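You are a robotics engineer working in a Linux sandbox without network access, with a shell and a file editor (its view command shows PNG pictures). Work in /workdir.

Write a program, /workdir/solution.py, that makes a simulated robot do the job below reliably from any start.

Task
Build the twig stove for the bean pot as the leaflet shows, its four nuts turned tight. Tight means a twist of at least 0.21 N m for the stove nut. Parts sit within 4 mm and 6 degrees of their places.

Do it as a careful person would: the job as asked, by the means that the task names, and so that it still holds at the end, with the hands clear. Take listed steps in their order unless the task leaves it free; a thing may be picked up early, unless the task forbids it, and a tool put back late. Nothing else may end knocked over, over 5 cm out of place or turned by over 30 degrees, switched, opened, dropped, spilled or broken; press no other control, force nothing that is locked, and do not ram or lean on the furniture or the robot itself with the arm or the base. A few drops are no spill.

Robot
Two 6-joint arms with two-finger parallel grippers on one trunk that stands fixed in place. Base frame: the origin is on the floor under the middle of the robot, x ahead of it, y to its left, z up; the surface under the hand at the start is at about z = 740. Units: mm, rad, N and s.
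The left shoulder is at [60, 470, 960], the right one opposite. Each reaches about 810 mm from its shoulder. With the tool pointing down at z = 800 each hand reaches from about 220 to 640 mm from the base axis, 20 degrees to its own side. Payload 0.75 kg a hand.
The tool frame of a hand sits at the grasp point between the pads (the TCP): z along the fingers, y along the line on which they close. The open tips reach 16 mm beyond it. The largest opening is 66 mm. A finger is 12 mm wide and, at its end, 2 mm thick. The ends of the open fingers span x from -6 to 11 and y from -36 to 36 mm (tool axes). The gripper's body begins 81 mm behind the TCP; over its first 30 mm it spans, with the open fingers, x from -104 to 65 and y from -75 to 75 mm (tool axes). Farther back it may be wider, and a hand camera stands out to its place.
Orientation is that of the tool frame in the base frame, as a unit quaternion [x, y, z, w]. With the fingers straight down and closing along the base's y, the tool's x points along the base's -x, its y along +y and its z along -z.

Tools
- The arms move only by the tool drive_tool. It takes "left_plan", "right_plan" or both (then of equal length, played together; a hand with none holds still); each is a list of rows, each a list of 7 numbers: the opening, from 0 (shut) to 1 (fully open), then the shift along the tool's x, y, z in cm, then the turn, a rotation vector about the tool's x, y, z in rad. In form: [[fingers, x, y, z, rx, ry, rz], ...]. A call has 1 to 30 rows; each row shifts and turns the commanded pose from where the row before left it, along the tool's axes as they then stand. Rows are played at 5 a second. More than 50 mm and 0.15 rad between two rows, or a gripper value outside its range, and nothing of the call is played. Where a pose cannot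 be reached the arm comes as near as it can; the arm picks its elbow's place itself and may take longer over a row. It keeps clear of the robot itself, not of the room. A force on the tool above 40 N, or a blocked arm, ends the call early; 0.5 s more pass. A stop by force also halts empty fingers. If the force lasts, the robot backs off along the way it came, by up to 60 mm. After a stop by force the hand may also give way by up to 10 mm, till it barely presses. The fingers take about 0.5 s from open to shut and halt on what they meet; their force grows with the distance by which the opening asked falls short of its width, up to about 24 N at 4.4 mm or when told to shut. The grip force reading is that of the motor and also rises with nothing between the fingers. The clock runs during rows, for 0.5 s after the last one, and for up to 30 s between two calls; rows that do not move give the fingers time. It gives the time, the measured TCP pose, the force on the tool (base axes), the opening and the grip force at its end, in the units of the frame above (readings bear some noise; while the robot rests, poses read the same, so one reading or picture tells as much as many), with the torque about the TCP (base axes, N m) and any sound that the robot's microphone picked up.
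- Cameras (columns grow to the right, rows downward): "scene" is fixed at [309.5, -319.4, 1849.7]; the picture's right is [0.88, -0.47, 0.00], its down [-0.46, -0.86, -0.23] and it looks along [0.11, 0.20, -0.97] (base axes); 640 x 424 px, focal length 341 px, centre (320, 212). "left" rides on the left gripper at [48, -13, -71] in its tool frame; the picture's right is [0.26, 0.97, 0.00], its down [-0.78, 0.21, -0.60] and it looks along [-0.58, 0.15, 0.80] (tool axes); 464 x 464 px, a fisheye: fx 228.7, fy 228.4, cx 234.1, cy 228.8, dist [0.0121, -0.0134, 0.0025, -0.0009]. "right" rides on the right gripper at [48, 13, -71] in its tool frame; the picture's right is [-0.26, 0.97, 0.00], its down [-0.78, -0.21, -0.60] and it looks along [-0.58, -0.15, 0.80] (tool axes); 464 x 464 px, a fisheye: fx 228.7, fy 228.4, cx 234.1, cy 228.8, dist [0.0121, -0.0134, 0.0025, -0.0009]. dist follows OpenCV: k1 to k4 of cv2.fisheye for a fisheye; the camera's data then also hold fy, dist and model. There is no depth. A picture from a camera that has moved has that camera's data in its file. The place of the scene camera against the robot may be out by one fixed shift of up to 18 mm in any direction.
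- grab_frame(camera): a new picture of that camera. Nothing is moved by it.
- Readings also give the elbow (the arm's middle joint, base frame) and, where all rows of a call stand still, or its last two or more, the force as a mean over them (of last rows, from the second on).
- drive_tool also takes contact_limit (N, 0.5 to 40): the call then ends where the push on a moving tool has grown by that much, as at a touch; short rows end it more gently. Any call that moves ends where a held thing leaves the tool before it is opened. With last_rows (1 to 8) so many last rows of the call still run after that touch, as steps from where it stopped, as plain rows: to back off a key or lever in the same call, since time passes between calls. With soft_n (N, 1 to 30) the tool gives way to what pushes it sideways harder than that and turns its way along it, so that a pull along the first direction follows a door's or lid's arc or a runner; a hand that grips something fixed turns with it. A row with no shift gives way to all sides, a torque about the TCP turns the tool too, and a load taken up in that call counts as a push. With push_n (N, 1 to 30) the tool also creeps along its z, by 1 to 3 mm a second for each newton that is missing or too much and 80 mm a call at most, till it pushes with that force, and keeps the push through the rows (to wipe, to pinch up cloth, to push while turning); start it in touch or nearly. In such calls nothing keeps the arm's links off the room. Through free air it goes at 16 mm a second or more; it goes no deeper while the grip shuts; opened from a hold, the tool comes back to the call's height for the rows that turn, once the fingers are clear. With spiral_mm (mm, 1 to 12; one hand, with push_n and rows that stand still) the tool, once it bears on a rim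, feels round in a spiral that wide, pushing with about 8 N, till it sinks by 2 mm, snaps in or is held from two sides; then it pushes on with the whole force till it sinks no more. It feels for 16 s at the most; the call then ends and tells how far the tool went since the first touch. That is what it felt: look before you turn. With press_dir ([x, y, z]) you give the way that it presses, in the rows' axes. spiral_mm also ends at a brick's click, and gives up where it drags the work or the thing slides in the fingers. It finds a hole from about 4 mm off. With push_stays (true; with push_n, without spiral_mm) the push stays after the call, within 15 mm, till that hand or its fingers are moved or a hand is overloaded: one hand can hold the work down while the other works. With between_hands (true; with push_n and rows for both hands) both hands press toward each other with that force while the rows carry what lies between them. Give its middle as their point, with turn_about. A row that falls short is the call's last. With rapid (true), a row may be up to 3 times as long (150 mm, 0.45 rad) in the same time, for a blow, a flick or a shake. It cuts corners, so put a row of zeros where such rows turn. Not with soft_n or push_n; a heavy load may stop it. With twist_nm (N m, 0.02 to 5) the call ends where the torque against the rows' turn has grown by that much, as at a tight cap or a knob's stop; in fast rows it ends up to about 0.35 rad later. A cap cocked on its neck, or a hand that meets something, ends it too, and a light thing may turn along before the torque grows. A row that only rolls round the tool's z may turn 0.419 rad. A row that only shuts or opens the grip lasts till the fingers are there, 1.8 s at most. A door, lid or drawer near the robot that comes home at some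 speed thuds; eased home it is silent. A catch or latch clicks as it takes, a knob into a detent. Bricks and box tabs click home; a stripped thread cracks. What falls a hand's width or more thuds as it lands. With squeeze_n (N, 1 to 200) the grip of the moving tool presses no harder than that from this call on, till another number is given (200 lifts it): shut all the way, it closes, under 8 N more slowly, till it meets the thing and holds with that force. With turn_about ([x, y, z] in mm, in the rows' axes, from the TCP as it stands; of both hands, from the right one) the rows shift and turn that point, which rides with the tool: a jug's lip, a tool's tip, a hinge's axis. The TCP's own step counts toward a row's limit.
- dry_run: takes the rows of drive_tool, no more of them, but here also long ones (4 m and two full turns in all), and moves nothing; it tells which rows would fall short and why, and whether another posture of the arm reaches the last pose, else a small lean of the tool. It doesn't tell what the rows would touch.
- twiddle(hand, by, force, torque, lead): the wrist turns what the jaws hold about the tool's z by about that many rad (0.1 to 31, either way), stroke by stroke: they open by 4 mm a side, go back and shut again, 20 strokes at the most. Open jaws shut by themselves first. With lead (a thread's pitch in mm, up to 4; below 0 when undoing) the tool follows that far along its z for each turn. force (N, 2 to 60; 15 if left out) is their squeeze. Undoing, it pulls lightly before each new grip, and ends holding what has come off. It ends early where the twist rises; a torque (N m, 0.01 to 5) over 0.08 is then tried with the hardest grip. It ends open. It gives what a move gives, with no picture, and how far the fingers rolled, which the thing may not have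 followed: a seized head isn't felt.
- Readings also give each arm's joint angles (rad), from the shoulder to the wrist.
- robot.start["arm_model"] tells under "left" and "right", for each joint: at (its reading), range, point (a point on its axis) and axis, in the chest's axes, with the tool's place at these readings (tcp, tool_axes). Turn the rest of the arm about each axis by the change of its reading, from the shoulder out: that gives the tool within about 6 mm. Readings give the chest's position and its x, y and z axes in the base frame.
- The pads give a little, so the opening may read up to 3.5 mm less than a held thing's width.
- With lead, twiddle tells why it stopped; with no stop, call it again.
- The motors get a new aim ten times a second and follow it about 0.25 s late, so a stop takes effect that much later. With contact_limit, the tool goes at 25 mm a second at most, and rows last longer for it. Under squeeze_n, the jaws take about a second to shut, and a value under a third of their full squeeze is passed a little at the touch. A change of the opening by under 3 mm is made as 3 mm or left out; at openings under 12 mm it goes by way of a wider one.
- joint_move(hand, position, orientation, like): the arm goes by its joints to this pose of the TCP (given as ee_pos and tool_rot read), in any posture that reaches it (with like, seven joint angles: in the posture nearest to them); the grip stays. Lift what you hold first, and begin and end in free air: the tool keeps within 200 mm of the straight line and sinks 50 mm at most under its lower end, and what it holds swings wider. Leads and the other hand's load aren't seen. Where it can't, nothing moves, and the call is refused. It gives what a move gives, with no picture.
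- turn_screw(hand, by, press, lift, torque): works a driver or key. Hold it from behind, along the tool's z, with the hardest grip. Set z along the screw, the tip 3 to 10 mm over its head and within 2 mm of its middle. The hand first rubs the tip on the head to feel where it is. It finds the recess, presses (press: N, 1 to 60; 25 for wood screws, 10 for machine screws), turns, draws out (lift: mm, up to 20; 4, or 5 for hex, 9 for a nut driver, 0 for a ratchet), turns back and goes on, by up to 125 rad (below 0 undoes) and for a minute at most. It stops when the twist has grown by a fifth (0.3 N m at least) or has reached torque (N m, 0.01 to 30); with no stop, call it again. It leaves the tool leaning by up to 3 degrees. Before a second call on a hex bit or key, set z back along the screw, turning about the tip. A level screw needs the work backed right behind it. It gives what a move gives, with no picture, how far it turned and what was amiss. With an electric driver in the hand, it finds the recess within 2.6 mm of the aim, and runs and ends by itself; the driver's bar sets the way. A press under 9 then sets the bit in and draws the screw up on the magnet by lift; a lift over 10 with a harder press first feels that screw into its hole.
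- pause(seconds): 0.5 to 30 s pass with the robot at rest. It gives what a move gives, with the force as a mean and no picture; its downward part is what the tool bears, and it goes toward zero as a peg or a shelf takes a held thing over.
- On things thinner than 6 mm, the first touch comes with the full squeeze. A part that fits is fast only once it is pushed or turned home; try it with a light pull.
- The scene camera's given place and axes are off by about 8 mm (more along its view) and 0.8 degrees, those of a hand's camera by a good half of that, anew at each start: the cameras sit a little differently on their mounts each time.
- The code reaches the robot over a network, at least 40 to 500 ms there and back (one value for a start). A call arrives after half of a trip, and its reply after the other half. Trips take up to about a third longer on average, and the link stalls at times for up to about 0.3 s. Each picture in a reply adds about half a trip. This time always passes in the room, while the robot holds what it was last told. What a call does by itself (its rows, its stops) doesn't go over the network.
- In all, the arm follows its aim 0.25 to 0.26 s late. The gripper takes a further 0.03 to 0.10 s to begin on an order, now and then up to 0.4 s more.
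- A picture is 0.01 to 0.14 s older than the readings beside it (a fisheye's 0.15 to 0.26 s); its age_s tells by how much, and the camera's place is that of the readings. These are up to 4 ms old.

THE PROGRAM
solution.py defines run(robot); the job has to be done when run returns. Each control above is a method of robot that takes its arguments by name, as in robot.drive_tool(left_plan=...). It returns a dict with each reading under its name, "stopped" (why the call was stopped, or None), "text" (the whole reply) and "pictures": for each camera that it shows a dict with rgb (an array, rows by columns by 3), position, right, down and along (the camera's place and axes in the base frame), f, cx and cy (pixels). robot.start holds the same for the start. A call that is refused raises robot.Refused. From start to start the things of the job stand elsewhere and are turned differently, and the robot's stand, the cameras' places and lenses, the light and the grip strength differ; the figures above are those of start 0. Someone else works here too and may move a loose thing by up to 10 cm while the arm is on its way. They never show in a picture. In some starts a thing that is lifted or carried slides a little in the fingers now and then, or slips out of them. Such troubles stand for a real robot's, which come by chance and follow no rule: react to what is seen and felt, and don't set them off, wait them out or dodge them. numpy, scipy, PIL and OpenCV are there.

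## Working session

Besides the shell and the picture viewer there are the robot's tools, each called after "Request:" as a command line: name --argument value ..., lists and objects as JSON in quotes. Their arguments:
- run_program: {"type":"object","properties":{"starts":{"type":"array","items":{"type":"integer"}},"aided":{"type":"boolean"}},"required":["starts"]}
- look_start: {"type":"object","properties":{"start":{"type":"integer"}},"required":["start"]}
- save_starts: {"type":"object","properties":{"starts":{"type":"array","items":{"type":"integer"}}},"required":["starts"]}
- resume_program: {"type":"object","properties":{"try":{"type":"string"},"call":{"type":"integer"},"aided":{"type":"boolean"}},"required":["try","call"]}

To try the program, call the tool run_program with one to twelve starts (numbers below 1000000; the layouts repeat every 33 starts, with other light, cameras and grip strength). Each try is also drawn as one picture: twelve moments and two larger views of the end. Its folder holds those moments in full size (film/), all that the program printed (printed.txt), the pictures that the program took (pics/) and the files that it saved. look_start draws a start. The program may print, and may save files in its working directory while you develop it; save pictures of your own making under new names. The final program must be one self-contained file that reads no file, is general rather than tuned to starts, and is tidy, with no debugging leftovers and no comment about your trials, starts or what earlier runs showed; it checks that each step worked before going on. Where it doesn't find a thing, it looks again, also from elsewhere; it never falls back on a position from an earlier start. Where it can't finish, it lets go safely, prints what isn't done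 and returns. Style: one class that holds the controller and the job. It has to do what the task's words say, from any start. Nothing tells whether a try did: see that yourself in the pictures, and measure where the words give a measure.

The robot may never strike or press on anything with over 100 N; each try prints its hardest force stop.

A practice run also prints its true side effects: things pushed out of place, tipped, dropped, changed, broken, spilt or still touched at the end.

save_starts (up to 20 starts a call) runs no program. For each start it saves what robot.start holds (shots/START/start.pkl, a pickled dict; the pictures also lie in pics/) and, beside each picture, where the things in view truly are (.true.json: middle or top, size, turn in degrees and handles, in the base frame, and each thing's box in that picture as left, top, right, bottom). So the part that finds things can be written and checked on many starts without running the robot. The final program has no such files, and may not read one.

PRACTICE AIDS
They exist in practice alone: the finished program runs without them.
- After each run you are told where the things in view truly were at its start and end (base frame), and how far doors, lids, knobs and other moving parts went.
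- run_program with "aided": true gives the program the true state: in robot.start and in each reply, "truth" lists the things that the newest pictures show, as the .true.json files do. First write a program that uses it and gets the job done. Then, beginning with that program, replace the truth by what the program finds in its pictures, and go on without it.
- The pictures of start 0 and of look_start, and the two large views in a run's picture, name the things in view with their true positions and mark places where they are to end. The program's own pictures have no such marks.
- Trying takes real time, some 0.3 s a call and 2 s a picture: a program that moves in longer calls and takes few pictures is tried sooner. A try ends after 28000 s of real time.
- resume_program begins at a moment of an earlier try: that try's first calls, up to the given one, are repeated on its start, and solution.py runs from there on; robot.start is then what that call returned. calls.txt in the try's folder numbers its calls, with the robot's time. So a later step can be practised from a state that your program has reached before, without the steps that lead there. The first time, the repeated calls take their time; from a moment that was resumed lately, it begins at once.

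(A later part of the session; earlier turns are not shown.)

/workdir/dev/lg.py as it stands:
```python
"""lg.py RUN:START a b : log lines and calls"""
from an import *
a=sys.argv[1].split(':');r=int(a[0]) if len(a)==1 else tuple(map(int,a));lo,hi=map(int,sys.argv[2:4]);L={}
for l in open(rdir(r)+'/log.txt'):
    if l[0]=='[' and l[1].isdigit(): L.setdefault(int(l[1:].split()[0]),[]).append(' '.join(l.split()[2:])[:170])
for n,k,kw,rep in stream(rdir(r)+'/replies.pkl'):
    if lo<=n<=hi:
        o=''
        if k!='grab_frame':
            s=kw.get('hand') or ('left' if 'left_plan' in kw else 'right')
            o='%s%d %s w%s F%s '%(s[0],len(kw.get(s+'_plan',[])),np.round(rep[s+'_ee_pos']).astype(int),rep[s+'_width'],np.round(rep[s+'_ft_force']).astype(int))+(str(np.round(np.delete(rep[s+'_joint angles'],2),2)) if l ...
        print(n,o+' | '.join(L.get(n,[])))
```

```bash
cd /workdir/dev; cat src/d_vision.py src/d_wsearch.py
```

```text
# ---------------------------------------------------------------------------------- pictures

class Picture:
    """A camera's picture and its edges; `frame` is the pose of the camera."""

    DIRECTIONS = 8
    CONTRAST = 0.025
    PINHOLE = (1 / 3, 2 / 15, 17 / 315, 62 / 2835)

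    def __init__(self, data):
        rgb = np.asarray(data["rgb"], np.float32)
        self.rgb = np.asarray(data["rgb"], np.uint8) #DEV
        axes = np.array([data["right"], data["down"], data["along"]]).T
        self.frame = pose(data["position"], Rotation.from_matrix(axes).as_matrix())
        self.focal = np.array([data["f"], data.get("fy", data["f"])], np.float32)
        self.centre = np.array([data["cx"], data["cy"]], np.float32)
        self.bend = np.float32([*data.get("dist", self.PINHOLE)[::-1], 1])
        rows, columns = np.indices(rgb.shape[:2])
        self.clear = np.hypot(columns - self.centre[0], rows - self.centre[1]) < 1.065 * self.focal[0]
        self.clear[[0, 1, -2, -1]] = self.clear[:, [0, 1, -2, -1]] = False
        self.shade = cv2.GaussianBlur(np.log(rgb + 60), (0, 0), 0.6)
        self.arm = self.joints = None

    @property
    def eye(self):
        return self.frame[:3, 3]

    def cover(self, corners):
        """Masks what a convex piece with these corners hides."""
        depth = unit(corners.mean(0))
        flat = corners / (corners @ depth)[:, None]
        rim = flat[cv2.convexHull(np.float32(np.cross(flat, depth)[:, :2]), returnPoints=False)[:, 0]]
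        rim = np.linspace(rim, np.roll(rim, -1, 0), 6, endpoint=False, axis=1).reshape(-1, 3)
        border = [np.round(self.pixels(rim)).astype(np.int32)]
        hidden = cv2.fillPoly(np.zeros(self.clear.shape, np.uint8), border, 1)
        self.clear &= cv2.polylines(hidden, border, True, 1, 5) == 0

    def pixels(self, points):
        """Where points of the camera's frame show."""
        aside = np.sqrt(points[..., 0] ** 2 + points[..., 1] ** 2 + 1e-12)
        angle = np.arctan2(aside, points[..., 2])
        scale = angle * np.polyval(self.bend, np.minimum(angle, 1.4) ** 2) / aside
        return points[..., :2] * scale[..., None] * self.focal + self.centre

    def cells(self, pixels):
        rows, columns = self.clear.shape
        return (np.clip(pixels[..., 1] + 0.5, 0, rows - 1).astype(int),
                np.clip(pixels[..., 0] + 0.5, 0, columns - 1).astype(int))

    def shows(self, points, things=()):
        """Which points of the base frame are in view."""
        shown = self.clear[self.cells(self.pixels(carry(inverse(self.frame), points)))]
        shown[shown] = ~screened(points[shown], self.eye, things)
        return shown

    def _worth(self, strength):
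        return strength ** 2 / (strength ** 2 + self.CONTRAST ** 2)

    @cached_property
    def edge_nearness(self):
        """For each direction, a map that is high on edges that face that way and fades off them."""
        across = cv2.Sobel(self.shade, -1, 1, 0, scale=1 / 8)
        down = cv2.Sobel(self.shade, -1, 0, 1, scale=1 / 8)
        mean = np.full((1, 3), 1 / 3)
        xx, yy, xy = (cv2.transform(a * b, mean) for a, b in ((across, across), (down, down), (across, down)))
        strength, facing = np.sqrt(xx + yy), np.arctan2(2 * xy, xx - yy) / 2
        rows, columns = np.indices(strength.shape, np.float32)
        dx, dy = np.cos(facing), np.sin(facing)
        beside = np.maximum(cv2.remap(strength, columns + dx, rows + dy, cv2.INTER_LINEAR),
                            cv2.remap(strength, columns - dx, rows - dy, cv2.INTER_LINEAR))
        crest = (strength >= beside) & self.clear
        worth, facing = self._worth(strength[crest]), facing[crest]
        kernels = [cv2.getStructuringElement(kind, (3, 3)) for kind in (cv2.MORPH_CROSS, cv2.MORPH_RECT)]
        maps = np.zeros((self.DIRECTIONS, *strength.shape), np.float32)
        for index, layer in enumerate(maps):
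            layer[crest] = worth * np.cos(facing - index * np.pi / self.DIRECTIONS) ** 8
            for kernel in kernels * 3:
                np.maximum(layer, 0.72 * cv2.dilate(layer, kernel), out=layer)
        maps[:, ~self.clear] = 0.2
        return maps

    def enclosure(self, known):
        """A map that is high inside small closed outlines, other than those of the known things."""
        explained = np.zeros(self.edge_nearness.shape, np.uint8)
        for thing in known:
            trace = Trace(self, thing.shape, thing.pose, [other for other in known if other is not thing], 3000)
            explained[(trace.facing, *self.cells(self.pixels(carry(trace.back @ thing.pose, trace.points))))] = 1
        explained |= np.roll(explained, 1, 0) | np.roll(explained, -1, 0)
        narrow, long = [], []
        for index, layer in enumerate(self.edge_nearness):
            layer = np.maximum(layer - 0.3, 0) / 0.7 * (cv2.dilate(explained[index], np.ones((7, 7))) == 0)
            way, sides = rotation(Z * index * np.pi / self.DIRECTIONS)[:2, 0], []
            for reach in (15, -15, 26, -26):
                ends = np.round(26 + np.outer([2 * np.sign(reach), reach], way)).astype(int).tolist()
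                sides.append(cv2.dilate(layer, cv2.line(np.zeros((53, 53), np.uint8), *ends, 1)).clip(0))
            narrow.append(np.sqrt(sides[0] * sides[1]))
            long.append((sides[2] + sides[3]) / 2)
        return np.sqrt(cv2.GaussianBlur(np.max(narrow * np.roll(long, self.DIRECTIONS // 2, 0), 0), (0, 0), 1.5))

    def edges_across(self, pixels, normals, reach):
        """Offsets and worth of the edges that cross each normal within so many pixels."""
        offsets = np.arange(-reach - 1, reach + 1.1, 0.5)
        line = pixels[:, None] + offsets[:, None] * normals[:, None]
        aside = (normals[:, ::-1] * [1.2, -1.2])[:, None]
        left, middle, right = (cv2.remap(self.shade, (line + side * aside).astype(np.float32), None, cv2.INTER_CUBIC)
                               for side in (-1, 0, 1))
        profile = (left + middle + right) / 3
        strength = norm(profile[:, 2:] - profile[:, :-2]) / 3 ** 0.5
        skew = norm(right - left)[:, 2:-2] / 3 ** 0.5 / 2.4
        before, peak, after = strength[:, :-2], strength[:, 1:-1], strength[:, 2:]
        crest = (peak > before) & (peak >= after) & (skew < 0.7 * peak) & self.clear[self.cells(line[:, 2:-2])]
        worth = self._worth(peak) * crest * (peak / (strength.max(1, keepdims=True) + 1e-9)) ** 0.3
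        places = offsets[2:-2] + crest * 0.25 * (after - before) / np.maximum(2 * peak - before - after, 1e-9)
        best = np.argsort(-worth, axis=1)[:, :3]
        return np.take_along_axis(places, best, 1), np.take_along_axis(worth, best, 1)


class Trace:
    """Evenly spread points of as much of a shape's outline as a picture can show."""

    def __init__(self, picture, shape, frame, others, most):
        self.picture, self.back = picture, inverse(picture.frame)
        eye, seen = carry(inverse(frame), picture.eye), self.back @ frame
        points, runs = shape.outline(eye)
        pixels = picture.pixels(carry(seen, points))
        strokes = picture.pixels(carry(seen, points + runs)) - pixels
        lengths = norm(strokes) * picture.clear[picture.cells(pixels)]
        spacing = max(2.0, lengths.sum() / most)
        chosen = np.diff(np.floor(np.cumsum(np.minimum(lengths, spacing)) / spacing), prepend=0) > 0
        chosen[chosen] = ~shape.hides(points[chosen], eye)
        chosen[chosen] = ~screened(carry(frame, points[chosen]), picture.eye, others)
        self.points, self.runs = points[chosen], runs[chosen]
        self.length = np.maximum(lengths[chosen], spacing).sum()
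        facing = np.arctan2(-strokes[chosen, 0], strokes[chosen, 1]) / np.pi
        self.facing = np.round(facing * picture.DIRECTIONS).astype(int) % picture.DIRECTIONS

    def __len__(self):
        return len(self.points)

    def nearness(self, frames):
        """For each of some poses near the trace's own, how near its points lie to edges, summed up."""
        pixels = self.picture.pixels(carry_all(np.float32(self.back @ frames), np.float32(self.points)))
        return self.picture.edge_nearness[(self.facing, *self.picture.cells(pixels))].sum(1)

    def project(self, frame):
        """Pixels and normals of the points, and how the pixels move with the pose."""
        frame = self.back @ frame
        seen = carry(frame, self.points)
        pixels = self.picture.pixels(seen)
        slope = np.stack([self.picture.pixels(seen + 0.01 * axis) - pixels for axis in frame[:3, :3].T], -1) * 100
        along = unit(np.einsum("nij,nj->ni", slope, self.runs))
        return pixels, along[:, ::-1] * [1, -1], np.concatenate([slope, np.cross(self.points[:, None], slope)], 2)

    def edges(self, frame, reach):
        """How the points move across the outline with the pose, and the edges that lie that way.

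        At a short reach, an edge counts only for the line of the outline that it is nearest to.
        """
        pixels, normals, motion = self.project(frame)
        motion = np.einsum("ni,nij->nj", normals, motion)
        places, worth = self.picture.edges_across(pixels, normals, reach)
        if reach <= 3:
            pixels, normals = np.float32(pixels), np.float32(normals)
            tangents = normals[:, ::-1] * np.float32([1, -1])
            across, along = (ways @ pixels.T - (ways * pixels).sum(1, keepdims=True) for ways in (normals, tangents))
            across *= (np.abs(along) < 0.6 * self.length / len(self)) & (np.abs(normals @ normals.T) > 0.9)
            worth *= places < 0.6 * np.where(across > 0.8, across, np.inf).min(1, keepdims=True)
            worth *= places > 0.6 * np.where(across < -0.8, across, -np.inf).max(1, keepdims=True)
        return motion, places, worth


class Match:
    """A shape's pose as fitted to pictures.

    `share` is how much of its visible outline lies on their edges, `length` that outline's length
    in pixels, `information` what the pictures alone tell of the pose, and `surprise` how far the
    pose is from the one expected, in squared deviations.
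    """

    def __init__(self, frame, share=0.0, length=0.0, information=np.zeros((6, 6)), surprise=0.0):
        self.pose, self.share, self.length = frame, share, length
        self.information, self.surprise = information, surprise

    @property
    def merit(self):
        return self.share - 0.002 * self.surprise * (1 + self.surprise / 8)


class Fit:
    """Fits a shape to the edges of some pictures, near a guess of its pose with a given covariance."""

    def __init__(self, pictures, shape, guess, spread, others=()):
        self.pictures, self.shape, self.others = pictures, shape, others
        self.guess, self.spread, self.firmness = guess, spread, np.linalg.inv(spread)

    def _traces(self, frame, most):
        most = max(100, most / max(1, len(self.pictures)))
        traces = (Trace(picture, self.shape, frame, self.others, most) for picture in self.pictures)
        return [trace for trace in traces if len(trace) >= 10]

    def _search(self, traces, count):
        """Promising poses, by annealed random search."""
        random, total = np.random.default_rng(0), sum(map(len, traces))
        root = np.linalg.cholesky(self.spread)
        scaled = np.vstack([trace.project(self.guess)[2] for trace in traces]).reshape(-1, 6) @ root
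        sizes, ways = np.linalg.eigh(scaled.T @ scaled / total)
        sizes, root = np.sqrt(np.maximum(sizes, 1e-9)), root @ ways

        def frames(draws):
            changes = draws @ root.T
            return self.guess @ poses(changes[:, :3], Rotation.from_rotvec(changes[:, 3:]).as_matrix())

        def scores(draws):
            tried = frames(draws)
            return sum(trace.nearness(tried) for trace in traces) / total - 0.002 * (draws ** 2).sum(1)

        draws = random.normal(size=(int(np.clip(12 * np.prod(1 + sizes / 2), 200, 2500)), 6))
        draws[0] = 0
        values = scores(draws)
        for keep, tries, stride in ((24, 16, 3.0), (14, 20, 2.0), (8, 24, 1.2), (count, 30, 0.7)):
            leaders = []
            for index in np.argsort(-values)[:200]:
                if len(leaders) < keep and (norm((draws[leaders] - draws[index]) * sizes) > 2.5).all():
                    leaders.append(index)
            steps = random.normal(size=(len(leaders), tries, 6)) * np.minimum(0.6 * stride / sizes, 0.6)
            steps[:, 0] = 0
            trials = draws[leaders, None] + steps
            values = scores(trials.reshape(-1, 6)).reshape(-1, tries)
            draws, values = trials[np.arange(len(leaders)), values.argmax(1)], values.max(1)
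        return list(frames(draws[values > 0.8 * values.max() - 0.01]))

    def _settle(self, traces, frame, widths):
        """Draws the outline onto the nearest edges, heeding ever nearer ones."""
        edges = [trace.edges(frame, round(2 * widths[0] + 1)) for trace in traces]
        motion, places, worth = (np.vstack(column) for column in zip(*edges))
        before, change = to_change(inverse(self.guess) @ frame), np.zeros(6)
        trust = min(1.0, 150 / len(places)) / 0.6 ** 2
        for width in widths:
            misses = places - (motion @ change)[:, None]
            likely = worth * np.exp(-0.5 * (misses / width) ** 2)
            weights = likely / (likely.sum(1, keepdims=True) + 0.15) * trust
            information = motion.T @ (weights.sum(1)[:, None] * motion)
            pull = motion.T @ (weights * misses).sum(1) - self.firmness @ (before + change)
            change = change + np.linalg.solve(information + self.firmness, pull)
        share = (worth * np.exp(-0.5 * ((places - (motion @ change)[:, None]) / 0.9) ** 2)).max(1).mean()
        length, total = sum(trace.length for trace in traces), before + change
        return Match(frame @ from_change(change), share, length, information, total @ self.firmness @ total)

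    def best(self, rivals=4):
        """The best match, after so many rival poses have been followed up."""
        few, traces = self._traces(self.guess, 220), self._traces(self.guess, 450)
        if not few or not traces:
            return Match(self.guess)
        starts = self._search(few, rivals) + [self.guess]
        best = max((self._settle(traces, start, (2, 2, 1.5, 1.5, 1, 1, 1)) for start in starts), key=merit)
        traces = self._traces(best.pose, 900)
        if not traces:
            return Match(self.guess)
        for widths in ((1.5, 1.5, 1.2, 1, 1), (1, 0.8, 0.7, 0.7), (0.7, 0.7, 0.7)):
            best = self._settle(traces, best.pose, widths)
        return best


def merit(match):
    return match.merit


def support(match):
    """How much more of the pictures' edges the match explains than chance would."""
    return (match.share - 0.33) * match.length


def scan(pictures, shape, stances, places, others=(), most=60):
    """Tries each stance of the shape at all of some neighbouring places; gives scores and poses, best first."""
    found = []
    for stance in stances:
        frames = poses(places + stance[:3, 3], stance[:3, :3])
        traces = [Trace(picture, shape, pose(places.mean(0)) @ stance, others, most) for picture in pictures]
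        scores = sum(trace.nearness(frames) for trace in traces) / (sum(map(len, traces)) + 10)
        found.append((scores.max(), frames[scores.argmax()]))
    return sorted(found, key=lambda pair: -pair[0])


def nearest_views(pictures, point, things, count=4):
    showing = [picture for picture in pictures if picture.shows(point[None], things)[0]]
    return sorted(showing, key=lambda picture: norm(picture.eye - point))[:count]


def resting(pictures, kind, match, others):
    """The match of a part; or that of the part set flat, if that is about as good."""
    guess = kind.flat(match.pose)
    spread = doubt(2, (1, 1, 4), inverse(guess) @ pose(carry(guess, kind.shape.middle)))
    flat = Fit(pictures, kind.shape, guess, spread, others).best(2)
    return Match(flat.pose, max(flat.share, match.share), flat.length) if flat.share > match.share - 0.04 else match


class Search:
    """Looks for loose parts on and around the board, in pictures from several sides."""

    AREA, STEP = (-260, 260, -540, 540), 4
    DECKS = {BOARD: 0, BASE: 20, TOP: 3}

    def __init__(self, pictures, board, known):
        self.pictures, self.board, self.known = pictures, board, list(known)
        self.spots = carry(board.pose, grid(*self.AREA, self.STEP))
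        self.layout = (self.AREA[1] - self.AREA[0]) // self.STEP + 1, -1
        self.views = np.zeros(len(self.spots))
        self.wanted, self.leads = [], []

    def ground(self, points):
        """The height of what a thing would lie on at each of these points."""
        heights = np.full(len(points), TABLE)
        for thing in self.known:
            if thing.shape in self.DECKS:
                local, (low, high) = carry(inverse(thing.pose), points)[:, :2], thing.shape.bounds[:, :2]
                over = ((local > low) & (local < high)).all(1)
                heights = np.maximum(heights, over * (thing.pose[2, 3] + self.DECKS[thing.shape]))
        return heights

    def peaks(self, values, places, size, count, least):
        values = cv2.GaussianBlur(values.reshape(self.layout), (0, 0), size / self.STEP).ravel()
        found = []
        while len(found) < count and values.max() > least:
            found.append(places[values.argmax()])
            values[norm(places - found[-1]) < 18 + 2 * size] = 0
        return found

    def hints(self, size, count):
        """The likeliest places of unknown things of this size."""
        outlined = [thing for thing in self.known if thing.kind or thing.shape in self.DECKS]
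        self.spots[:, 2] = self.ground(self.spots)
        points = np.vstack([self.spots + height * Z for height in (10, 20, 30)])
        votes, views = np.zeros(len(points)), np.zeros(len(points))
        for picture in self.pictures:
            weights = np.clip((450 - norm(points - picture.eye)) / 130, 0, 1)
            shown = (weights > 0) & (points[:, 0] > 195)
            shown[shown] = picture.shows(points[shown], self.known)
            cells = picture.cells(picture.pixels(carry(inverse(picture.frame), points[shown])))
            votes[shown] += weights[shown] * picture.enclosure(outlined)[cells]
            views[shown] += weights[shown]
        self.views = views.reshape(3, -1).mean(0)
        votes = (votes / (views + 0.4)).reshape(3, -1) ** 2
        return self.peaks(votes.max(0), self.spots + np.outer(10 + 10 * votes.argmax(0), Z), size, count, 0.02)

    def blind_spots(self, margin, count):
        """The places that the pictures show least, of those within the margin around the board."""
        around = BOARD.distance(carry(inverse(self.board.pose), self.spots)) < margin
        unseen = np.clip(2 - self.views, 0, 2) ** 2 * around * (self.spots[:, 0] > 195)
        return self.peaks(unseen, self.spots + 15 * Z, 35, count, 0.1)

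    def identify(self, kind, place):
        """The best match of such a part about this place, in any of its stances."""
        pictures = nearest_views(self.pictures, place, self.known)
        if not pictures:
            return Match(pose(place))
        reach = 0.55 * kind.shape.radius
        offsets = grid(-reach, reach, -reach, reach, 3 if kind.small else 4)
        heights = self.ground(place + 1.5 * offsets)
        places = np.vstack([offsets + (*place[:2], height)
                            for height in np.linspace(heights.min(), heights.max(), 3 if np.ptp(heights) else 1)])
        guesses = scan(pictures[:3], kind.shape, kind.stances, places, self.near(place), 50 if kind.small else 150)
        spread = doubt(2, 7, pose(kind.shape.middle))
        match = max((Fit(pictures, kind.shape, guess, spread, self.near(place)).best(2)
                     for score, guess in guesses[:3] if score >= 0.85 * guesses[0][0]), key=merit)
        return resting(pictures, kind, match, self.near(place)) if match.share > 0.4 else match

    def near(self, place):
        return [thing for thing in self.known if gap_at(place, [thing]) < 90]

    def plausible(self, kind, match):
        """Whether enough of the matched part shows, in two pictures from near by, and it lies where nothing else does."""
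        middle, rim = carry(match.pose, kind.shape.middle), carry(match.pose, kind.shape.balls[:, :3])
        views = [picture for picture in self.pictures
                 if norm(picture.eye - middle) < 400 and picture.shows(rim, self.near(middle)).mean() > 0.2]
        return (match.length > 100 and len(views) > 1 and middle[2] > self.ground(middle[None])[0]
                and not any(other.kind and norm(other.middle - middle) < 20 for other in self.known)
                and gap_at(middle, self.known) > 2 and clearance(match.pose[None], kind.shape.balls, self.known)[0] > -6)

    def accept(self, kind, match, least):
        """Takes a plausible match for a wanted part if its share is good enough."""
        fits = kind in self.wanted and match.share > least and self.plausible(kind, match)
        self.log.append((kind.name, match.share, match.length, carry(match.pose, kind.shape.middle), fits)) #DEV
        if fits:
            sunk = TABLE - carry(match.pose, kind.shape.balls[:, :3])[:, 2].min()
            self.known.append(Thing(kind.shape, raised(match.pose, max(0, sunk)), kind))
            self.wanted.remove(kind)
        return fits

    def find(self, kinds, least):
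        """As many parts of this list of kinds as the pictures show; `least` is the share that will do at a pinch."""
        self.wanted, before = list(kinds), len(self.known)
        self.log = [] #DEV
        large = [kind for kind in STEPS[::-1] if kind in kinds and not kind.small]
        racked, weak = [Thing(kind.shape, self.board.pose @ rack, kind) for kind in large for rack in kind.racks], []
        for guess in racked:
            others = [thing for thing in self.known[:before] + racked if norm(thing.middle - guess.middle) > 15]
            pictures = nearest_views(self.pictures, carry(guess.pose, (guess.shape.bounds[1] + 2) * Z), others)
            weak.append((guess.kind, Fit(pictures, guess.shape, guess.pose, doubt((3, 3, 1), 2), others).best()))
            self.accept(*weak[-1], 0.55 if guess.kind in (PANS, GRATES) else 0.42)
        for group in [[kind] for kind in large] + [[kind for kind in STEPS if kind.small]]:
            if set(group) & set(self.wanted):
                for place in self.hints(*((4, 10 + len(self.wanted)) if group[0].small else (22, 7))):
                    matches = [(kind, self.identify(kind, place)) for kind in group if kind in self.wanted]
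                    if matches:
                        weak.append(max(matches, key=lambda pair: pair[1].merit))
                        self.accept(*weak[-1], 0.66)
                for kind, match in sorted(weak, key=lambda pair: -pair[1].merit):
                    if kind in group and not self.accept(kind, match, least if kind.small else min(least, 0.48)) and kind in self.wanted:
                        self.leads.append(carry(match.pose, kind.shape.middle))
        self.leads = [lead for lead in self.leads if gap_at(lead, self.known) > 3]
        return self.known[before:]
```

```bash
cd /workdir/dev; cat sm.py l.sh; python sm.py 50:61 | cut -c1-170
```

```text
"""sm.py RUN... : compact summary of runs"""
import sys,glob,re
for run in sys.argv[1:]:
  a=run.split(':')
  for d in sorted(glob.glob('/workdir/runs/%03d_start%s'%(int(a[0]),a[1] if len(a)>1 else '*'))):
    o=[]
    for l in open(d+'/log.txt'):
        m=re.match(r'\[(\d+) (\d+)\] (.*)',l)
        if not m: continue
        n,t,s=m.groups();w=s.split()
        if w[0]=='SETBACK': o.append('\n   !![%s] %s;'%(n,' '.join(w[1:])[:95]))
        elif w[0]=='*':
            if w[1]=='move': o.append('%s%s%.0f%s'%(w[3][0].upper() if w[3]!='bar' else 'Y',w[5][0],min(99,float(w[4])),'' if w[6]=='1' else '~'))
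            elif w[1]=='inserted':
                if w[4]!='0': o.append('(x%d@%s)'%(int(w[4])+1,n))
            elif w[1]=='seated':
                if float(w[4])<.5 or float(w[5])>10: o.append('(s%s/%s@%s)'%(w[4],w[5],n))
            elif w[1]=='stroke': o.append('t%s'%w[4])
            elif w[1]=='search':
                if w[2]!='0' or w[3]!='[]': o.append('{search%s %s}'%(w[2],s.split('[')[1].split(']')[0].replace("'",'')))
            else: o.append('{%s@%s}'%(re.sub(r' +',' ',' '.join(w[1:])),n))
    print(d.split('/')[-1],t+'s',' '.join(o))
python lg.py "$@" | grep -v "settle\|lower" | sed 's/wide [^|]*| //g; s/TEXT[^|]*| //' | cut -c1-${W:-190}
050_start61 892s {calibrated 37 [ 4 6 11]@38} {search0 pot rest} {search1 } Nl5~ 
   !![52] the stove nut is not where it was; {found stove nut 0.33 332.0 [-21.3 -10.6 3.2 60.7 58.7 73.7]@59} Rr0~ Nl6~ {draw [-95.69 -0. -0. ] 1.57 left@106} {base 0.61 
   !![129] the base is still too far off; {draw [-30.9 -0. -0. ] 0.83 left@132} {base 0.62 7232.64 [ 1.2 3.7 0.6 -0.1 -0.2 2.1]@151} Pl1 Gl0 Br1 Br4~ Bl1 (s0.71/20.9@276)
   !![283] stopped in row 8 (right hand): the held thing left the tool; the commanded pose is now the meas; {base 0.61 5944.25 [-0.4 0.4 -0.5 0.1 0.1 0.2]@293} {found fir
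   !![304] stopped in row 10 (right hand): the held thing left the tool; the commanded pose is now the mea; {base 0.55 5375.79 [ 0.1 -0.8 -0.8 0.5 0.1 0.1]@313} {found fi
   !![339] stopped in row 12 (right hand): the force on the tool passed its limit at 40 N (the readings ar; 
   !![343] stopped in row 4 (right hand): the force on the tool passed its limit at 40 N (the readings are; {base 0.55 5735.49 [ 0.1 -0. 1. -0.7 -0.1 -0.2]@351} Br9~ 
   !![383] stopped in row 19 (right hand): the force on the tool passed its limit at 40 N (the readings ar; 
   !![387] stopped in row 5 (right hand): the force on the tool passed its limit at 40 N (the readings are; 
   !![389] stopped in row 6 (right hand): the force on the tool passed its limit at 40 N (the readings are; 
   !![393] stopped in row 5 (right hand): the force on the tool passed its limit at 40 N (the readings are;
```

```bash
cd /workdir/dev; W=220 sh l.sh 50:61 100 345 | head -90
```

```text
100 hold 27.2 0.73 268 0.8 [-0.3 0.3 -0. -0.2 -7. -0.3] | drift 0.52 194.81 0.77 [ 0.9 -0.1 -1. -0.1 -0.1 -0.1] | drift 0.52 194.81 0.77 [ 0.9 -0.1 -1. -0.1 -0.1 -0.1]
103 hold 27.2 0.69 272 0.77 [-0.1 0.3 -0.2 -0.3 -7.2 -0.2] | drift 0.58 185.02 0.69 [ 0.7 -0.1 -1. -0.1 -0.1 -0.1] | drift 0.58 185.02 0.69 [ 0.7 -0.1 -1. -0.1 -0.1 -0.1] | in 0 1.37 0.22 [ 0.04 -0.03 0.19] | * inserted 
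104 l1 [405 202 784] w38.2 F[-5  2  2] 
105 l9 [402 203 823] w38.2 F[ 9 -4 -6] 
106 again stove nut 0.71 276.0 0.38 [ 0.6 -1. 0.6 -0.4 -1.7 -0. ] | * draw [-95.69 -0. -0. ] 1.57 left
107 l26 [470   2 825] w38.2 F[ 1 -1  2] 
108 drift 0.61 2536.89 1.62 [ 0.5 1.1 2.2 0.2 -0.3 -0.2]
111 l1 [470   4 798] w17.9 F[-8  7  3] gripped 17.9 18
112 l7 [470   3 798] w17.9 F[13 -1  9] 
113 l5 [468   5 798] w18.2 F[ 28 -15  -9] drawn [-2.05 1.27 0.64] 18.2 [ 28.5 -14.9 -9. ]
114 l6 [459  13 799] w18.0 F[ 30 -13  -9] drawn [-11.97 9.22 1.34] 18.0 [ 29.7 -13.4 -9.1]
115 l6 [450  17 799] w17.9 F[23 -5 -8] drawn [-20.43 12.79 2.05] 17.9 [22.7 -4.6 -8. ]
116 l5 [445  19 800] w17.8 F[ 28 -10  -5] drawn [-26.13 14.77 2.35] 17.8 [ 27.8 -10. -5.4]
117 l5 [437  22 799] w17.8 F[ 27 -11  -6] drawn [-34.2 18.4 2.28] 17.8 [ 27. -10.8 -5.9]
118 l5 [430  26 800] w17.6 F[ 29 -12  -6] drawn [-41.05 21.5 2.55] 17.6 [ 29.4 -12.1 -5.6]
119 l5 [424  28 799] w17.5 F[ 29 -11  -5] drawn [-47.56 24.46 2.3 ] 17.5 [ 29. -11. -4.7]
120 l5 [416  32 799] w17.4 F[ 29 -12  -4] drawn [-54.96 27.91 2.48] 17.4 [ 28.8 -12.3 -4.4]
121 l1 [416  32 799] w17.4 F[ 30 -11  -2] drawn [-55.09 27.92 2.39] 17.4 [ 29.7 -10.8 -1.6]
122 l10 [416  33 799] w17.3 F[  0   0 -11] 
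123 l1 [418  33 800] w28.3 F[ 1 -2 -4] 
124 l9 [417  32 838] w28.3 F[-1 -1 -4] 
125 l13 [ 478   94 1000] w66.0 F[ 1 -1 -4] 
126 drift 0.69 800.72 1.47 [ 0.3 0.9 -0.8 -0.2 0. -0.1]
127 l24 [357 449 966] w66.0 F[7 0 0] 
128 r15 [484 -44 981] w65.9 F[-10  -7  -2] 
129 drift 0.75 928.0 4.91 [-4.3 0.9 -2.8 0.3 0.3 0.5] | * base 0.61 7817.54 [ 2.3 -19.3 0.4 0. 0. -9.4] | SETBACK the base is still too far off
130 r3 [485 -42 981] w65.9 F[-6 -4  0] 
131 r9 [ 482  -43 1017] w65.9 F[-9 -8 -4] 
132 r0 [ 483  -43 1017] w65.9 F[-9 -7 -4] * draw [-30.9 -0. -0. ] 0.83 left
133 r14 [ 360 -452  963] w65.9 F[8 0 1] 
134 l27 [417  64 820] w38.0 F[ 1 -2  2] 
135 drift 0.69 2886.84 0.88 [ 0.5 0.9 1.8 -0. -0.3 -0. ]
138 l1 [419  67 792] w17.9 F[ 3 -3  7] gripped 17.9 18
139 l7 [418  67 792] w18.0 F[4 8 4] 
140 l5 [418  67 792] w18.1 F[ 25 -13  -9] drawn [-0.89 0.08 0.57] 18.1 [ 25.1 -13.2 -9.1]
141 l6 [404  69 794] w17.9 F[ 25 -12  -9] drawn [-14.97 1.77 2.62] 17.9 [ 24.6 -11.7 -8.8]
142 l6 [394  70 795] w18.0 F[ 28 -13  -7] drawn [-24.98 2.96 3.31] 18.0 [ 27.6 -13.3 -7. ]
143 l1 [391  70 795] w17.9 F[14  5  2] drawn [-27.21 2.88 3.5 ] 17.9 [14.4 4.6 1.6]
144 l9 [392  70 795] w17.9 F[ 0  1 -9] 
145 l1 [394  69 796] w28.9 F[ 3 -4 -4] 
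146 l9 [392  71 833] w28.9 F[ 1 -1 -5] 
147 l8 [421  50 993] w65.9 F[ 1 -2 -4] 
148 drift 0.66 772.13 2.5 [ 0.3 1.7 -0.4 -0.1 0.2 -0.2]
149 l16 [356 448 966] w65.9 F[7 0 0] 
150 r15 [457 -57 982] w65.9 F[-7 -6 -1] 
151 drift 0.76 1059.73 3.44 [-3.5 0.4 -3. 0.2 0.2 0.4] | * base 0.62 7232.64 [ 1.2 3.7 0.6 -0.1 -0.2 2.1] | CHECKPOINT drawn | * move ash pan 1.42 left 1
152 r14 [ 357 -452  962] w65.9 F[7 0 0] 
153 l30 [615 228 807] w21.7 F[-12   5   2] 
154 l1 [616 228 807] w21.7 F[-12   5   2] 
155 again ash pan 0.75 925.79 1.49 [ 0.2 -0.1 -1.1 -1. 0.2 -0.8]
161 l1 [618 230 779] w2.5 F[ 4 -2  0] gripped 2.5 2
162 l8 [618 230 800] w2.5 F[ 5 -2 -6] 
163 hold 2.5 0.75 898 5.16 [-0.9 0.6 2.5 -0.9 -0.6 0.1] | put 0.48
164 l25 [501  79 822] w2.5 F[ 1 -3  1] CHECKPOINT hover | joints [-0.75 0.87 0.99 0.08 1.1 2.44]
165 hold 2.5 0.77 903 9.22 [-0.5 -0.2 -1.3 1.5 0.3 0.3] | drift 0.63 2675.37 1.04 [ 0.8 0.6 1.5 -0.2 -0.1 -0.1]
167 hold 2.5 0.77 904 8.81 [-0.5 -0.3 -1.5 1.7 0.5 0.4] | drift 0.64 2665.05 0.94 [ 0.9 0.8 1.2 -0.2 -0.2 -0.1]
172 hold 2.5 0.76 743 10.32 [-0.8 0.6 3.1 -1.2 -0.5 0.2] | drift 0.63 3032.0 0.52 [ 0.5 1.1 0.8 0. -0.2 -0.1] | in 0 3.44 2.18 [ 2.6 -1.61 0.5 ] | * inserted ash pan 0 3.44 2.18
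173 l1 [504  79 801] w13.5 F[-2  2  1] 
174 l9 [505  77 844] w13.5 F[ 5 -4 -5] 
175 drift 0.62 3390.73 0.79 [ 0.4 1.1 0.9 -0.2 0.1 -0.1] | * seated ash pan 0.77 3.62 [ 0.5 -1. -2.2 -0.5 0.1 0. ] | CHECKPOINT fitted ash pan | * move fire grate 0.35 left 1
176 l9 [494 185 816] w29.5 F[-10   6   2] 
177 again fire grate 0.72 3035.42 1.55 [ 2. 0.1 0.3 -0.5 -1.1 0. ]
182 l1 [494 186 788] w7.7 F[14 -8  0] gripped 7.7 7.2
183 l8 [492 186 807] w7.7 F[ 4 -2 -7] 
184 hold 7.7 0.8 2829 0.54 [ 1.1 0. -0.9 -0.4 -0.2 -0. ] | put 0.22
185 l30 [496  84 964] w7.7 F[ 4 -4 -2] 
186 l17 [502  36 836] w7.7 F[ 1 -1  1] CHECKPOINT hover | joints [-0.81 0.97 0.78 0.1 1.18 -0.74]
187 hold 7.7 0.78 2835 0.04 [ 1. 0. -0.9 -0. -0.1 -0.1] | drift 0.68 2202.27 1.91 [-1.3 1.1 0.5 -0.2 0.5 0.1]
191 hold 7.7 0.77 2812 0.18 [ 1. 0.1 -0.8 -0.2 -0.2 -0.2] | drift 0.67 2113.9 0.41 [-1.1 0.9 0.1 0.1 0.2 0.1]
197 hold 7.7 0.76 2816 0.24 [ 1. 0. -0.8 0.2 -0.1 -0.2] | drift 0.7 2120.06 1.59 [-1.1 1.3 0.4 -0.2 0.4 -0. ] | in 0 0.96 1.17 [-0.31 -0.05 0. ] | * inserted fire grate 0 0.96 1.17
198 l1 [503  36 819] w18.7 F[-2  2  0] 
199 l9 [504  35 862] w18.7 F[ 1 -3 -4] 
200 drift 0.66 2708.51 0.77 [-1. 1.2 0.7 0.2 0.3 0.1] | * seated fire grate 0.65 1.24 [ 0.5 -0.7 0.8 -0.3 -0.2 -0.2] | CHECKPOINT fitted fire grate | * move fire brick 0.51 right 1
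201 l15 [358 446 965] w18.7 F[ 7 -1  0] 
202 r30 [ 588 -157  884] w31.9 F[-10  -8  -1] 
203 r2 [ 587 -158  863] w31.9 F[2 1 3] 
204 again fire brick 0.86 420.07 1.64 [ 0.4 1.9 -1.6 0.9 -0.6 -0.1]
210 r1 [ 587 -156  835] w17.8 F[-5 -4 -1] gripped 17.8 18
211 r11 [ 585 -156  868] w17.7 F[ 3  2 -8] 
212 hold 17.7 0.83 433 2.49 [-0.3 -0.3 0.8 -0.8 -0.4 -0.2] | put 0.26
213 r23 [482 -20 873] w17.7 F[-4 -4  0] CHECKPOINT hover | joints [ 0.92 0.9 0.82 -0.36 1.21 -1.97]
214 hold 17.7 0.8 548 3.96 [-0.3 -0.1 0.9 -1.1 0.1 -0.4] | drift 0.62 2974.28 0.44 [-0.8 -1.1 -0.7 -0. 0. 0. ]
218 hold 17.7 0.83 553 4.01 [-0.3 -0.1 1. -1.1 -0. -0.4] | drift 0.64 2862.11 0.89 [-0.9 -0.8 -0.2 0.2 -0.1 0. ]
227 hold 17.7 0.79 506 2.98 [-0.3 -0.1 0.9 -1. 0.2 -0.4] | drift 0.63 3151.79 0.55 [-0.9 -0.5 -0.6 0.1 -0.1 0. ] | in 0 -1.06 0.87 [ 0.33 -0.01 -0.01] | * inserted fire brick 0 -1.06 0.87
228 r1 [483 -21 852] w28.7 F[5 7 1] 
229 r9 [483 -20 893] w28.7 F[ 1  1 -5] 
230 drift 0.63 3228.89 0.89 [-1. -0.8 -0.8 0.2 0.1 0. ] | * seated fire brick 0.91 0.68 [-0.3 -0.6 -0.2 0.3 -0.1 0. ] | CHECKPOINT fitted fire brick | * move fire brick 3.74 right 34
231 r16 [ 590 -207  864] w31.7 F[0 0 3] 
232 again fire brick 0.86 471.46 3.9 [-0.2 3. -2.8 1.5 -0.1 -0.4]
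237 r1 [ 589 -204  836] w17.8 F[-2 -2  1] gripped 17.8 18
```

View /workdir/runs/050_start61/film.png

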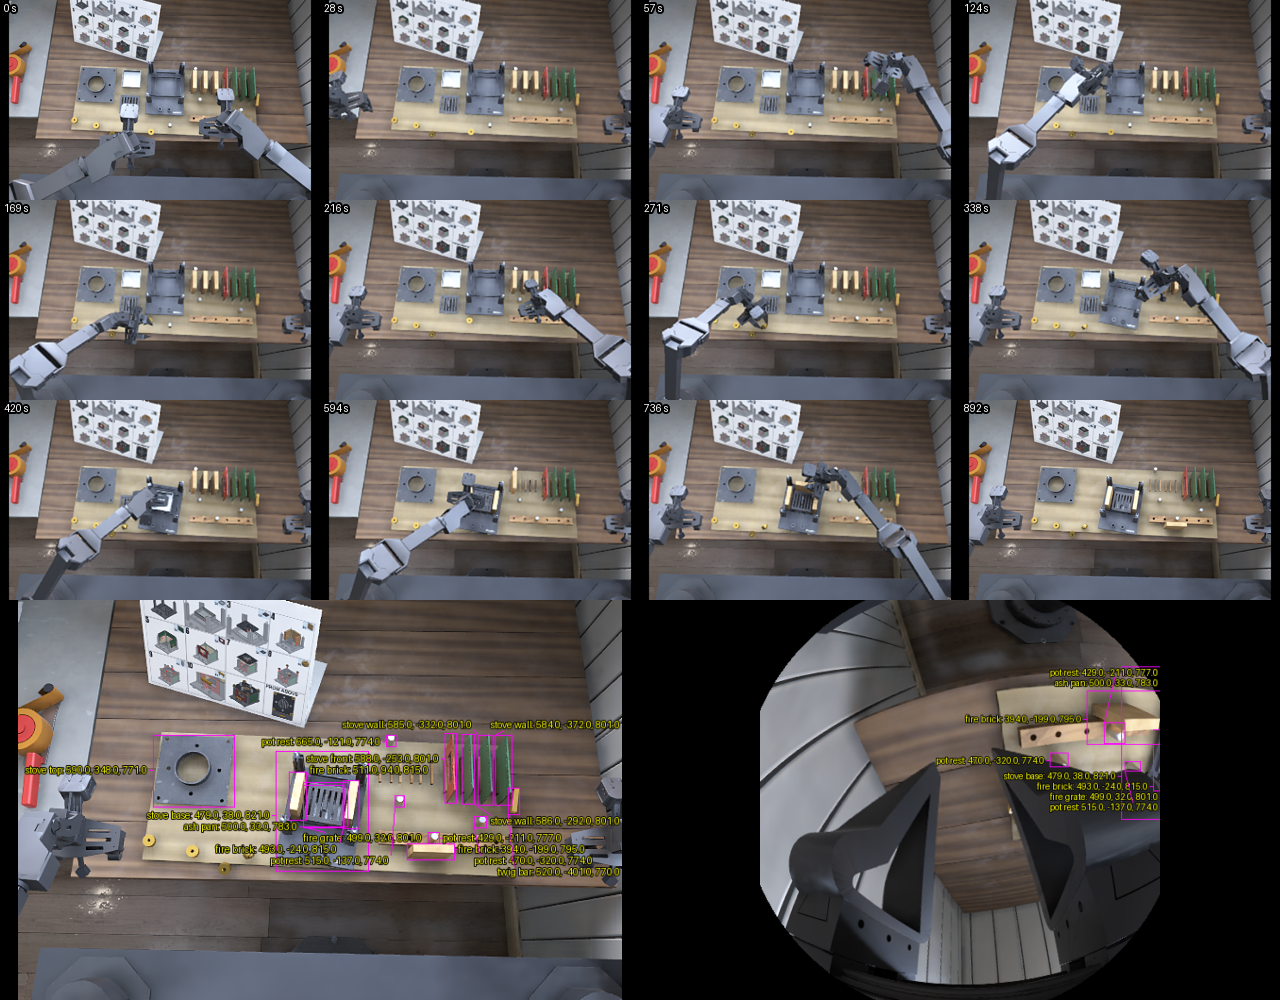

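```bash
cd /workdir/dev; W=260 sh l.sh 50:61 276 395 | grep -v "^[0-9]* drift[^|]*$" | head -90
```

```text
276 drift 0.62 2387.23 1.6 [-1.4 1.9 0.3 0.1 0.4 0.1] | * seated fire brick 0.71 20.9 [ 4. 2.3 -2.3 0.6 -1.6 -0.7] | CHECKPOINT fitted fire brick | * move fire brick 8.61 right 34
277 l14 [358 448 967] w28.7 F[7 0 0] 
278 r16 [ 590 -111  861] w31.7 F[-4 -4  2] 
279 again fire brick 0.75 611.33 0.87 [-2.1 0.6 -0.4 0.2 0.8 -0.4]
282 r1 [ 590 -110  834] w17.6 F[2 2 5] gripped 17.6 18
283 r10 [ 591 -110  865] w0.0 F[4 2 0] SETBACK stopped in row 8 (right hand): the held thing left the tool; the commanded pose is now the measured one
284 r3 [ 590 -110  865] w0.0 F[2 2 0] 
285 r1 [ 590 -109  864] w14.0 F[2 1 0] 
286 r9 [ 588 -111  885] w14.0 F[ 2  1 -4] 
287 r0 [ 590 -109  905] w14.0 F[ 6  5 -3] 
288 r15 [ 358 -452  963] w14.0 F[8 1 0] 
289 l13 [476 112 992] w65.7 F[-8  5 -2] 
291 l12 [358 448 963] w65.7 F[6 0 0] 
292 r22 [420 -44 977] w65.5 F[-6 -6 -1] 
293 drift 0.9 526.3 1.07 [-1. -0.6 -1.4 0.1 0.3 -0.2] | * base 0.61 5944.25 [-0.4 0.4 -0.5 0.1 0.1 0.2]
294 r12 [ 531 -120  922] w65.5 F[-8 -8 -1] 
296 r11 [ 608 -190  918] w65.5 F[-13  -3  -1] 
297 drift 0.59 2183.42 9.45 [-2.7 -0.2 -2.3 0.1 0.9 0.3] | * found fire brick 0.63 803.24 [ -0.2 -2. -26.2 0.9 -1.4 0.9] | in seat 0.0 0.0 0.0 | * move fire brick 8.55 right 34
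298 r30 [ 586 -113  895] w31.5 F[1 1 3] 
299 r4 [ 586 -113  867] w31.5 F[-2 -1  2] 
300 again fire brick 0.83 518.97 6.43 [ 0.1 0.3 -6. -0.8 0.2 -0.2]
303 r1 [ 587 -113  832] w17.7 F[-4 -3  5] gripped 17.7 18
304 r10 [ 585 -110  864] w0.0 F[-4 -3 -1] SETBACK stopped in row 10 (right hand): the held thing left the tool; the commanded pose is now the measured one
305 r3 [ 585 -110  864] w0.0 F[-2 -3  0] 
306 r1 [ 586 -111  865] w14.0 F[-3 -2  0] 
307 r9 [ 584 -112  884] w14.0 F[ 1  1 -5] 
308 r0 [ 585 -110  902] w14.0 F[ 1  0 -6] 
309 r16 [470 -32 999] w65.9 F[ 8  6 -1] 
311 r15 [ 359 -451  963] w65.9 F[7 1 0] 
312 l13 [468 130 979] w65.7 F[-8  5 -1] 
313 drift 0.77 763.74 1.0 [-1.6 -0.8 -0.8 -0.2 0.1 -0.2] | * base 0.55 5375.79 [ 0.1 -0.8 -0.8 0.5 0.1 0.1]
314 l12 [358 447 961] w65.7 F[7 0 0] 
315 r13 [ 585 -171  928] w65.9 F[-14  -6  -1] 
317 r13 [519 -95 917] w65.9 F[11 11  0] 
318 drift 0.63 1727.23 0.92 [-2. 1.7 -0.7 0.1 0.1 0.1] | * found fire brick 0.76 788.6 [ -1.1 -1. -29.2 -0.1 -0.1 1.7] | in seat 0.0 0.0 0.0 | * move fire brick 5.68 right 33
319 r18 [ 585 -111  865] w31.9 F[1 1 3] 
320 again fire brick 0.79 594.55 1.17 [-0.3 -0.9 -2. -0.5 0.4 -0.4]
323 r1 [ 584 -110  834] w17.7 F[-6 -5  3] gripped 17.7 18
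324 r11 [ 582 -110  864] w17.7 F[ 2  1 -9] 
325 hold 17.7 0.77 677 0.25 [-1.3 -0.1 0.5 -0.2 -0.6 -0.1] | put 3.69
326 r30 [554   9 960] w17.7 F[-5 -4 -2] 
327 r6 [566  17 882] w17.7 F[-6 -4 -1] CHECKPOINT hover | joints [ 0.63 1.11 0.51 0.61 1. -0.96]
328 hold 17.7 0.7 652 3.54 [-0.6 0.6 -1.1 0.5 -0.8 -0.2] | drift 0.58 2567.0 6.26 [-4.9 -0.5 1.5 -0.5 0.6 0.4]
333 hold 17.7 0.8 392 1.01 [ 0.5 -0.1 0.2 1.3 -4.3 -0.1] | drift 0.63 2793.43 3.75 [-2.4 1.7 0.3 -0.4 0.2 0.4]
339 r29 [554   5 897] w17.8 F[-13 -10  -1] SETBACK stopped in row 12 (right hand): the force on the tool passed its limit at 40 N (the readings are from after the stop); the commanded pose is now the measured one
340 r3 [554  -1 877] w17.8 F[-8 -5 -2] TEXT stops so far: 1, the hardest at 40 N
341 r10 [547 -13 882] w19.0 F[10  6 -6] TEXT stops so far: 1, the hardest at 40 N
342 r0 [547 -16 896] w18.9 F[ 3  1 -8] TEXT stops so far: 1, the hardest at 40 N
343 r23 [548 -25 896] w18.8 F[ 4  4 -2] SETBACK stopped in row 4 (right hand): the force on the tool passed its limit at 40 N (the readings are from after the stop); the commanded pose is now the measured one
344 r3 [547 -25 899] w18.6 F[-12  -9  -4] TEXT stops so far: 2, the hardest at 40 N
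345 r9 [544 -35 934] w18.0 F[ 1  0 -6] TEXT stops so far: 2, the hardest at 40 N
346 r0 [547 -38 930] w17.9 F[19 12 -1] TEXT stops so far: 2, the hardest at 40 N
347 r22 [ 358 -452  961] w17.7 F[1 1 1] TEXT stops so far: 2, the hardest at 40 N
348 l13 [476 110 989] w65.7 F[-8  5 -1] TEXT stops so far: 2, the hardest at 40 N
350 l12 [388  21 967] w65.7 F[-4  7 -1] TEXT stops so far: 2, the hardest at 40 N
351 drift 0.66 1426.41 0.85 [-0. 0.9 -1.3 -0.1 0.1 -0.1] | * base 0.55 5735.49 [ 0.1 -0. 1. -0.7 -0.1 -0.2] | put 11.68
352 l15 [358 447 960] w65.7 F[ 6 -1  1] TEXT stops so far: 2, the hardest at 40 N
353 r19 [ 386 -103  849] w17.7 F[-1 -1  2] CHECKPOINT hover | joints [ 0.65 0.43 1.88 0.99 0.59 -1.63]
354 hold 17.7 0.72 597 10.22 [ 0.7 -0.2 3.3 0.9 -17.2 -0.2] | drift 0.7 795.39 2.18 [-1.9 3.4 0.3 0.2 0.3 0.2]
357 hold 17.7 0.73 650 3.94 [ 1. -0.4 4.1 1. -16.5 -0.1] | drift 0.67 957.14 0.71 [-1.8 1.6 -0.2 0.1 0.2 0.1]
360 hold 17.7 0.72 649 2.97 [ 1. -0.4 4. 0.8 -16.6 -0.1] | drift 0.67 944.06 0.98 [-2. 2.1 0.2 0.1 0.2 0.2] | in 0 1.47 0.19 [ 0.36 -0.42 0. ] | * inserted fire brick 0 1.47 0.19
361 r1 [386 -94 845] w28.7 F[2 1 1] TEXT stops so far: 2, the hardest at 40 N
362 r9 [386 -95 886] w28.7 F[ 1  1 -6] TEXT stops so far: 2, the hardest at 40 N
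363 again fire brick 0.88 418.8 0.93 [ 1.4 1.1 -0.8 0.2 -0.8 0.3] | * move fire brick 8.52 right 28
364 r8 [ 387 -105  863] w31.7 F[-1 -1  3] TEXT stops so far: 2, the hardest at 40 N
365 again fire brick 0.76 646.24 0.78 [ 2.3 -0. 1.3 0.3 -0.4 0.1]
368 r1 [ 388 -103  837] w17.7 F[-1 -1  5] gripped 17.7 18
369 r8 [ 386 -104  855] w17.7 F[ 0  1 -9] TEXT stops so far: 2, the hardest at 40 N
370 hold 17.7 0.74 708 0.79 [-1.2 -0.3 -0.5 -0.1 0.7 -0.2] | put 4.26
371 r26 [567  18 884] w17.7 F[5 2 0] CHECKPOINT hover | joints [ 0.63 1.09 0.54 0.62 0.97 -0.97]
372 hold 17.7 0.7 696 4.61 [ 0.9 0.6 -1.1 0.7 -1.7 -0.4] | drift 0.57 2521.0 3.59 [-3.5 0.1 -0.9 0.3 0.1 0.6]
377 hold 17.7 0.7 465 3.2 [-1.4 -0.4 -0.8 0.2 -3.8 -0. ] | drift 0.59 2851.49 3.81 [-2.8 1.6 -0.7 0.3 0.3 0.6]
383 r29 [555  10 900] w17.7 F[-15 -10   1] SETBACK stopped in row 19 (right hand): the force on the tool passed its limit at 40 N (the readings are from after the stop); the commanded pose is now the measured one
384 r3 [554   2 881] w17.7 F[-3 -3  2] TEXT stops so far: 3, the hardest at 40 N
385 r10 [549 -10 879] w18.4 F[17 10 -6] TEXT stops so far: 3, the hardest at 40 N
386 r0 [549 -13 884] w18.5 F[ 13   7 -12] TEXT stops so far: 3, the hardest at 40 N
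387 r23 [548 -21 892] w18.6 F[-4 -3 -2] SETBACK stopped in row 5 (right hand): the force on the tool passed its limit at 40 N (the readings are from after the stop); the commanded pose is now the measured one
388 r3 [548 -21 892] w18.6 F[-4 -2 -3] TEXT stops so far: 4, the hardest at 40 N
389 r9 [547 -24 893] w18.5 F[9 6 2] SETBACK stopped in row 6 (right hand): the force on the tool passed its limit at 40 N (the readings are from after the stop); the commanded pose is now the measured one
390 r3 [547 -24 893] w18.5 F[9 6 2] TEXT stops so far: 5, the hardest at 40 N
391 r9 [546 -36 914] w18.2 F[15 10 -4] TEXT stops so far: 5, the hardest at 40 N
392 r0 [545 -37 923] w18.1 F[ 2  0 -8] TEXT stops so far: 5, the hardest at 40 N
393 r22 [543 -47 929] w18.1 F[12  7 -1] SETBACK stopped in row 5 (right hand): the force on the tool passed its limit at 40 N (the readings are from after the stop); the commanded pose is now the measured one | put 0.43
394 r25 [ 396 -205  856] w17.7 F[2 1 0] CHECKPOINT hover | joints [ 0.41 0.3 2.08 1.06 0.69 -1.92]
395 hold 17.7 0.71 659 9.1 [ 0. -0.1 0.6 1.1 -15.5 -0.3] | drift 0.6 1378.59 1.93 [-0.3 3.5 1.6 0.3 0.1 0.2]
```

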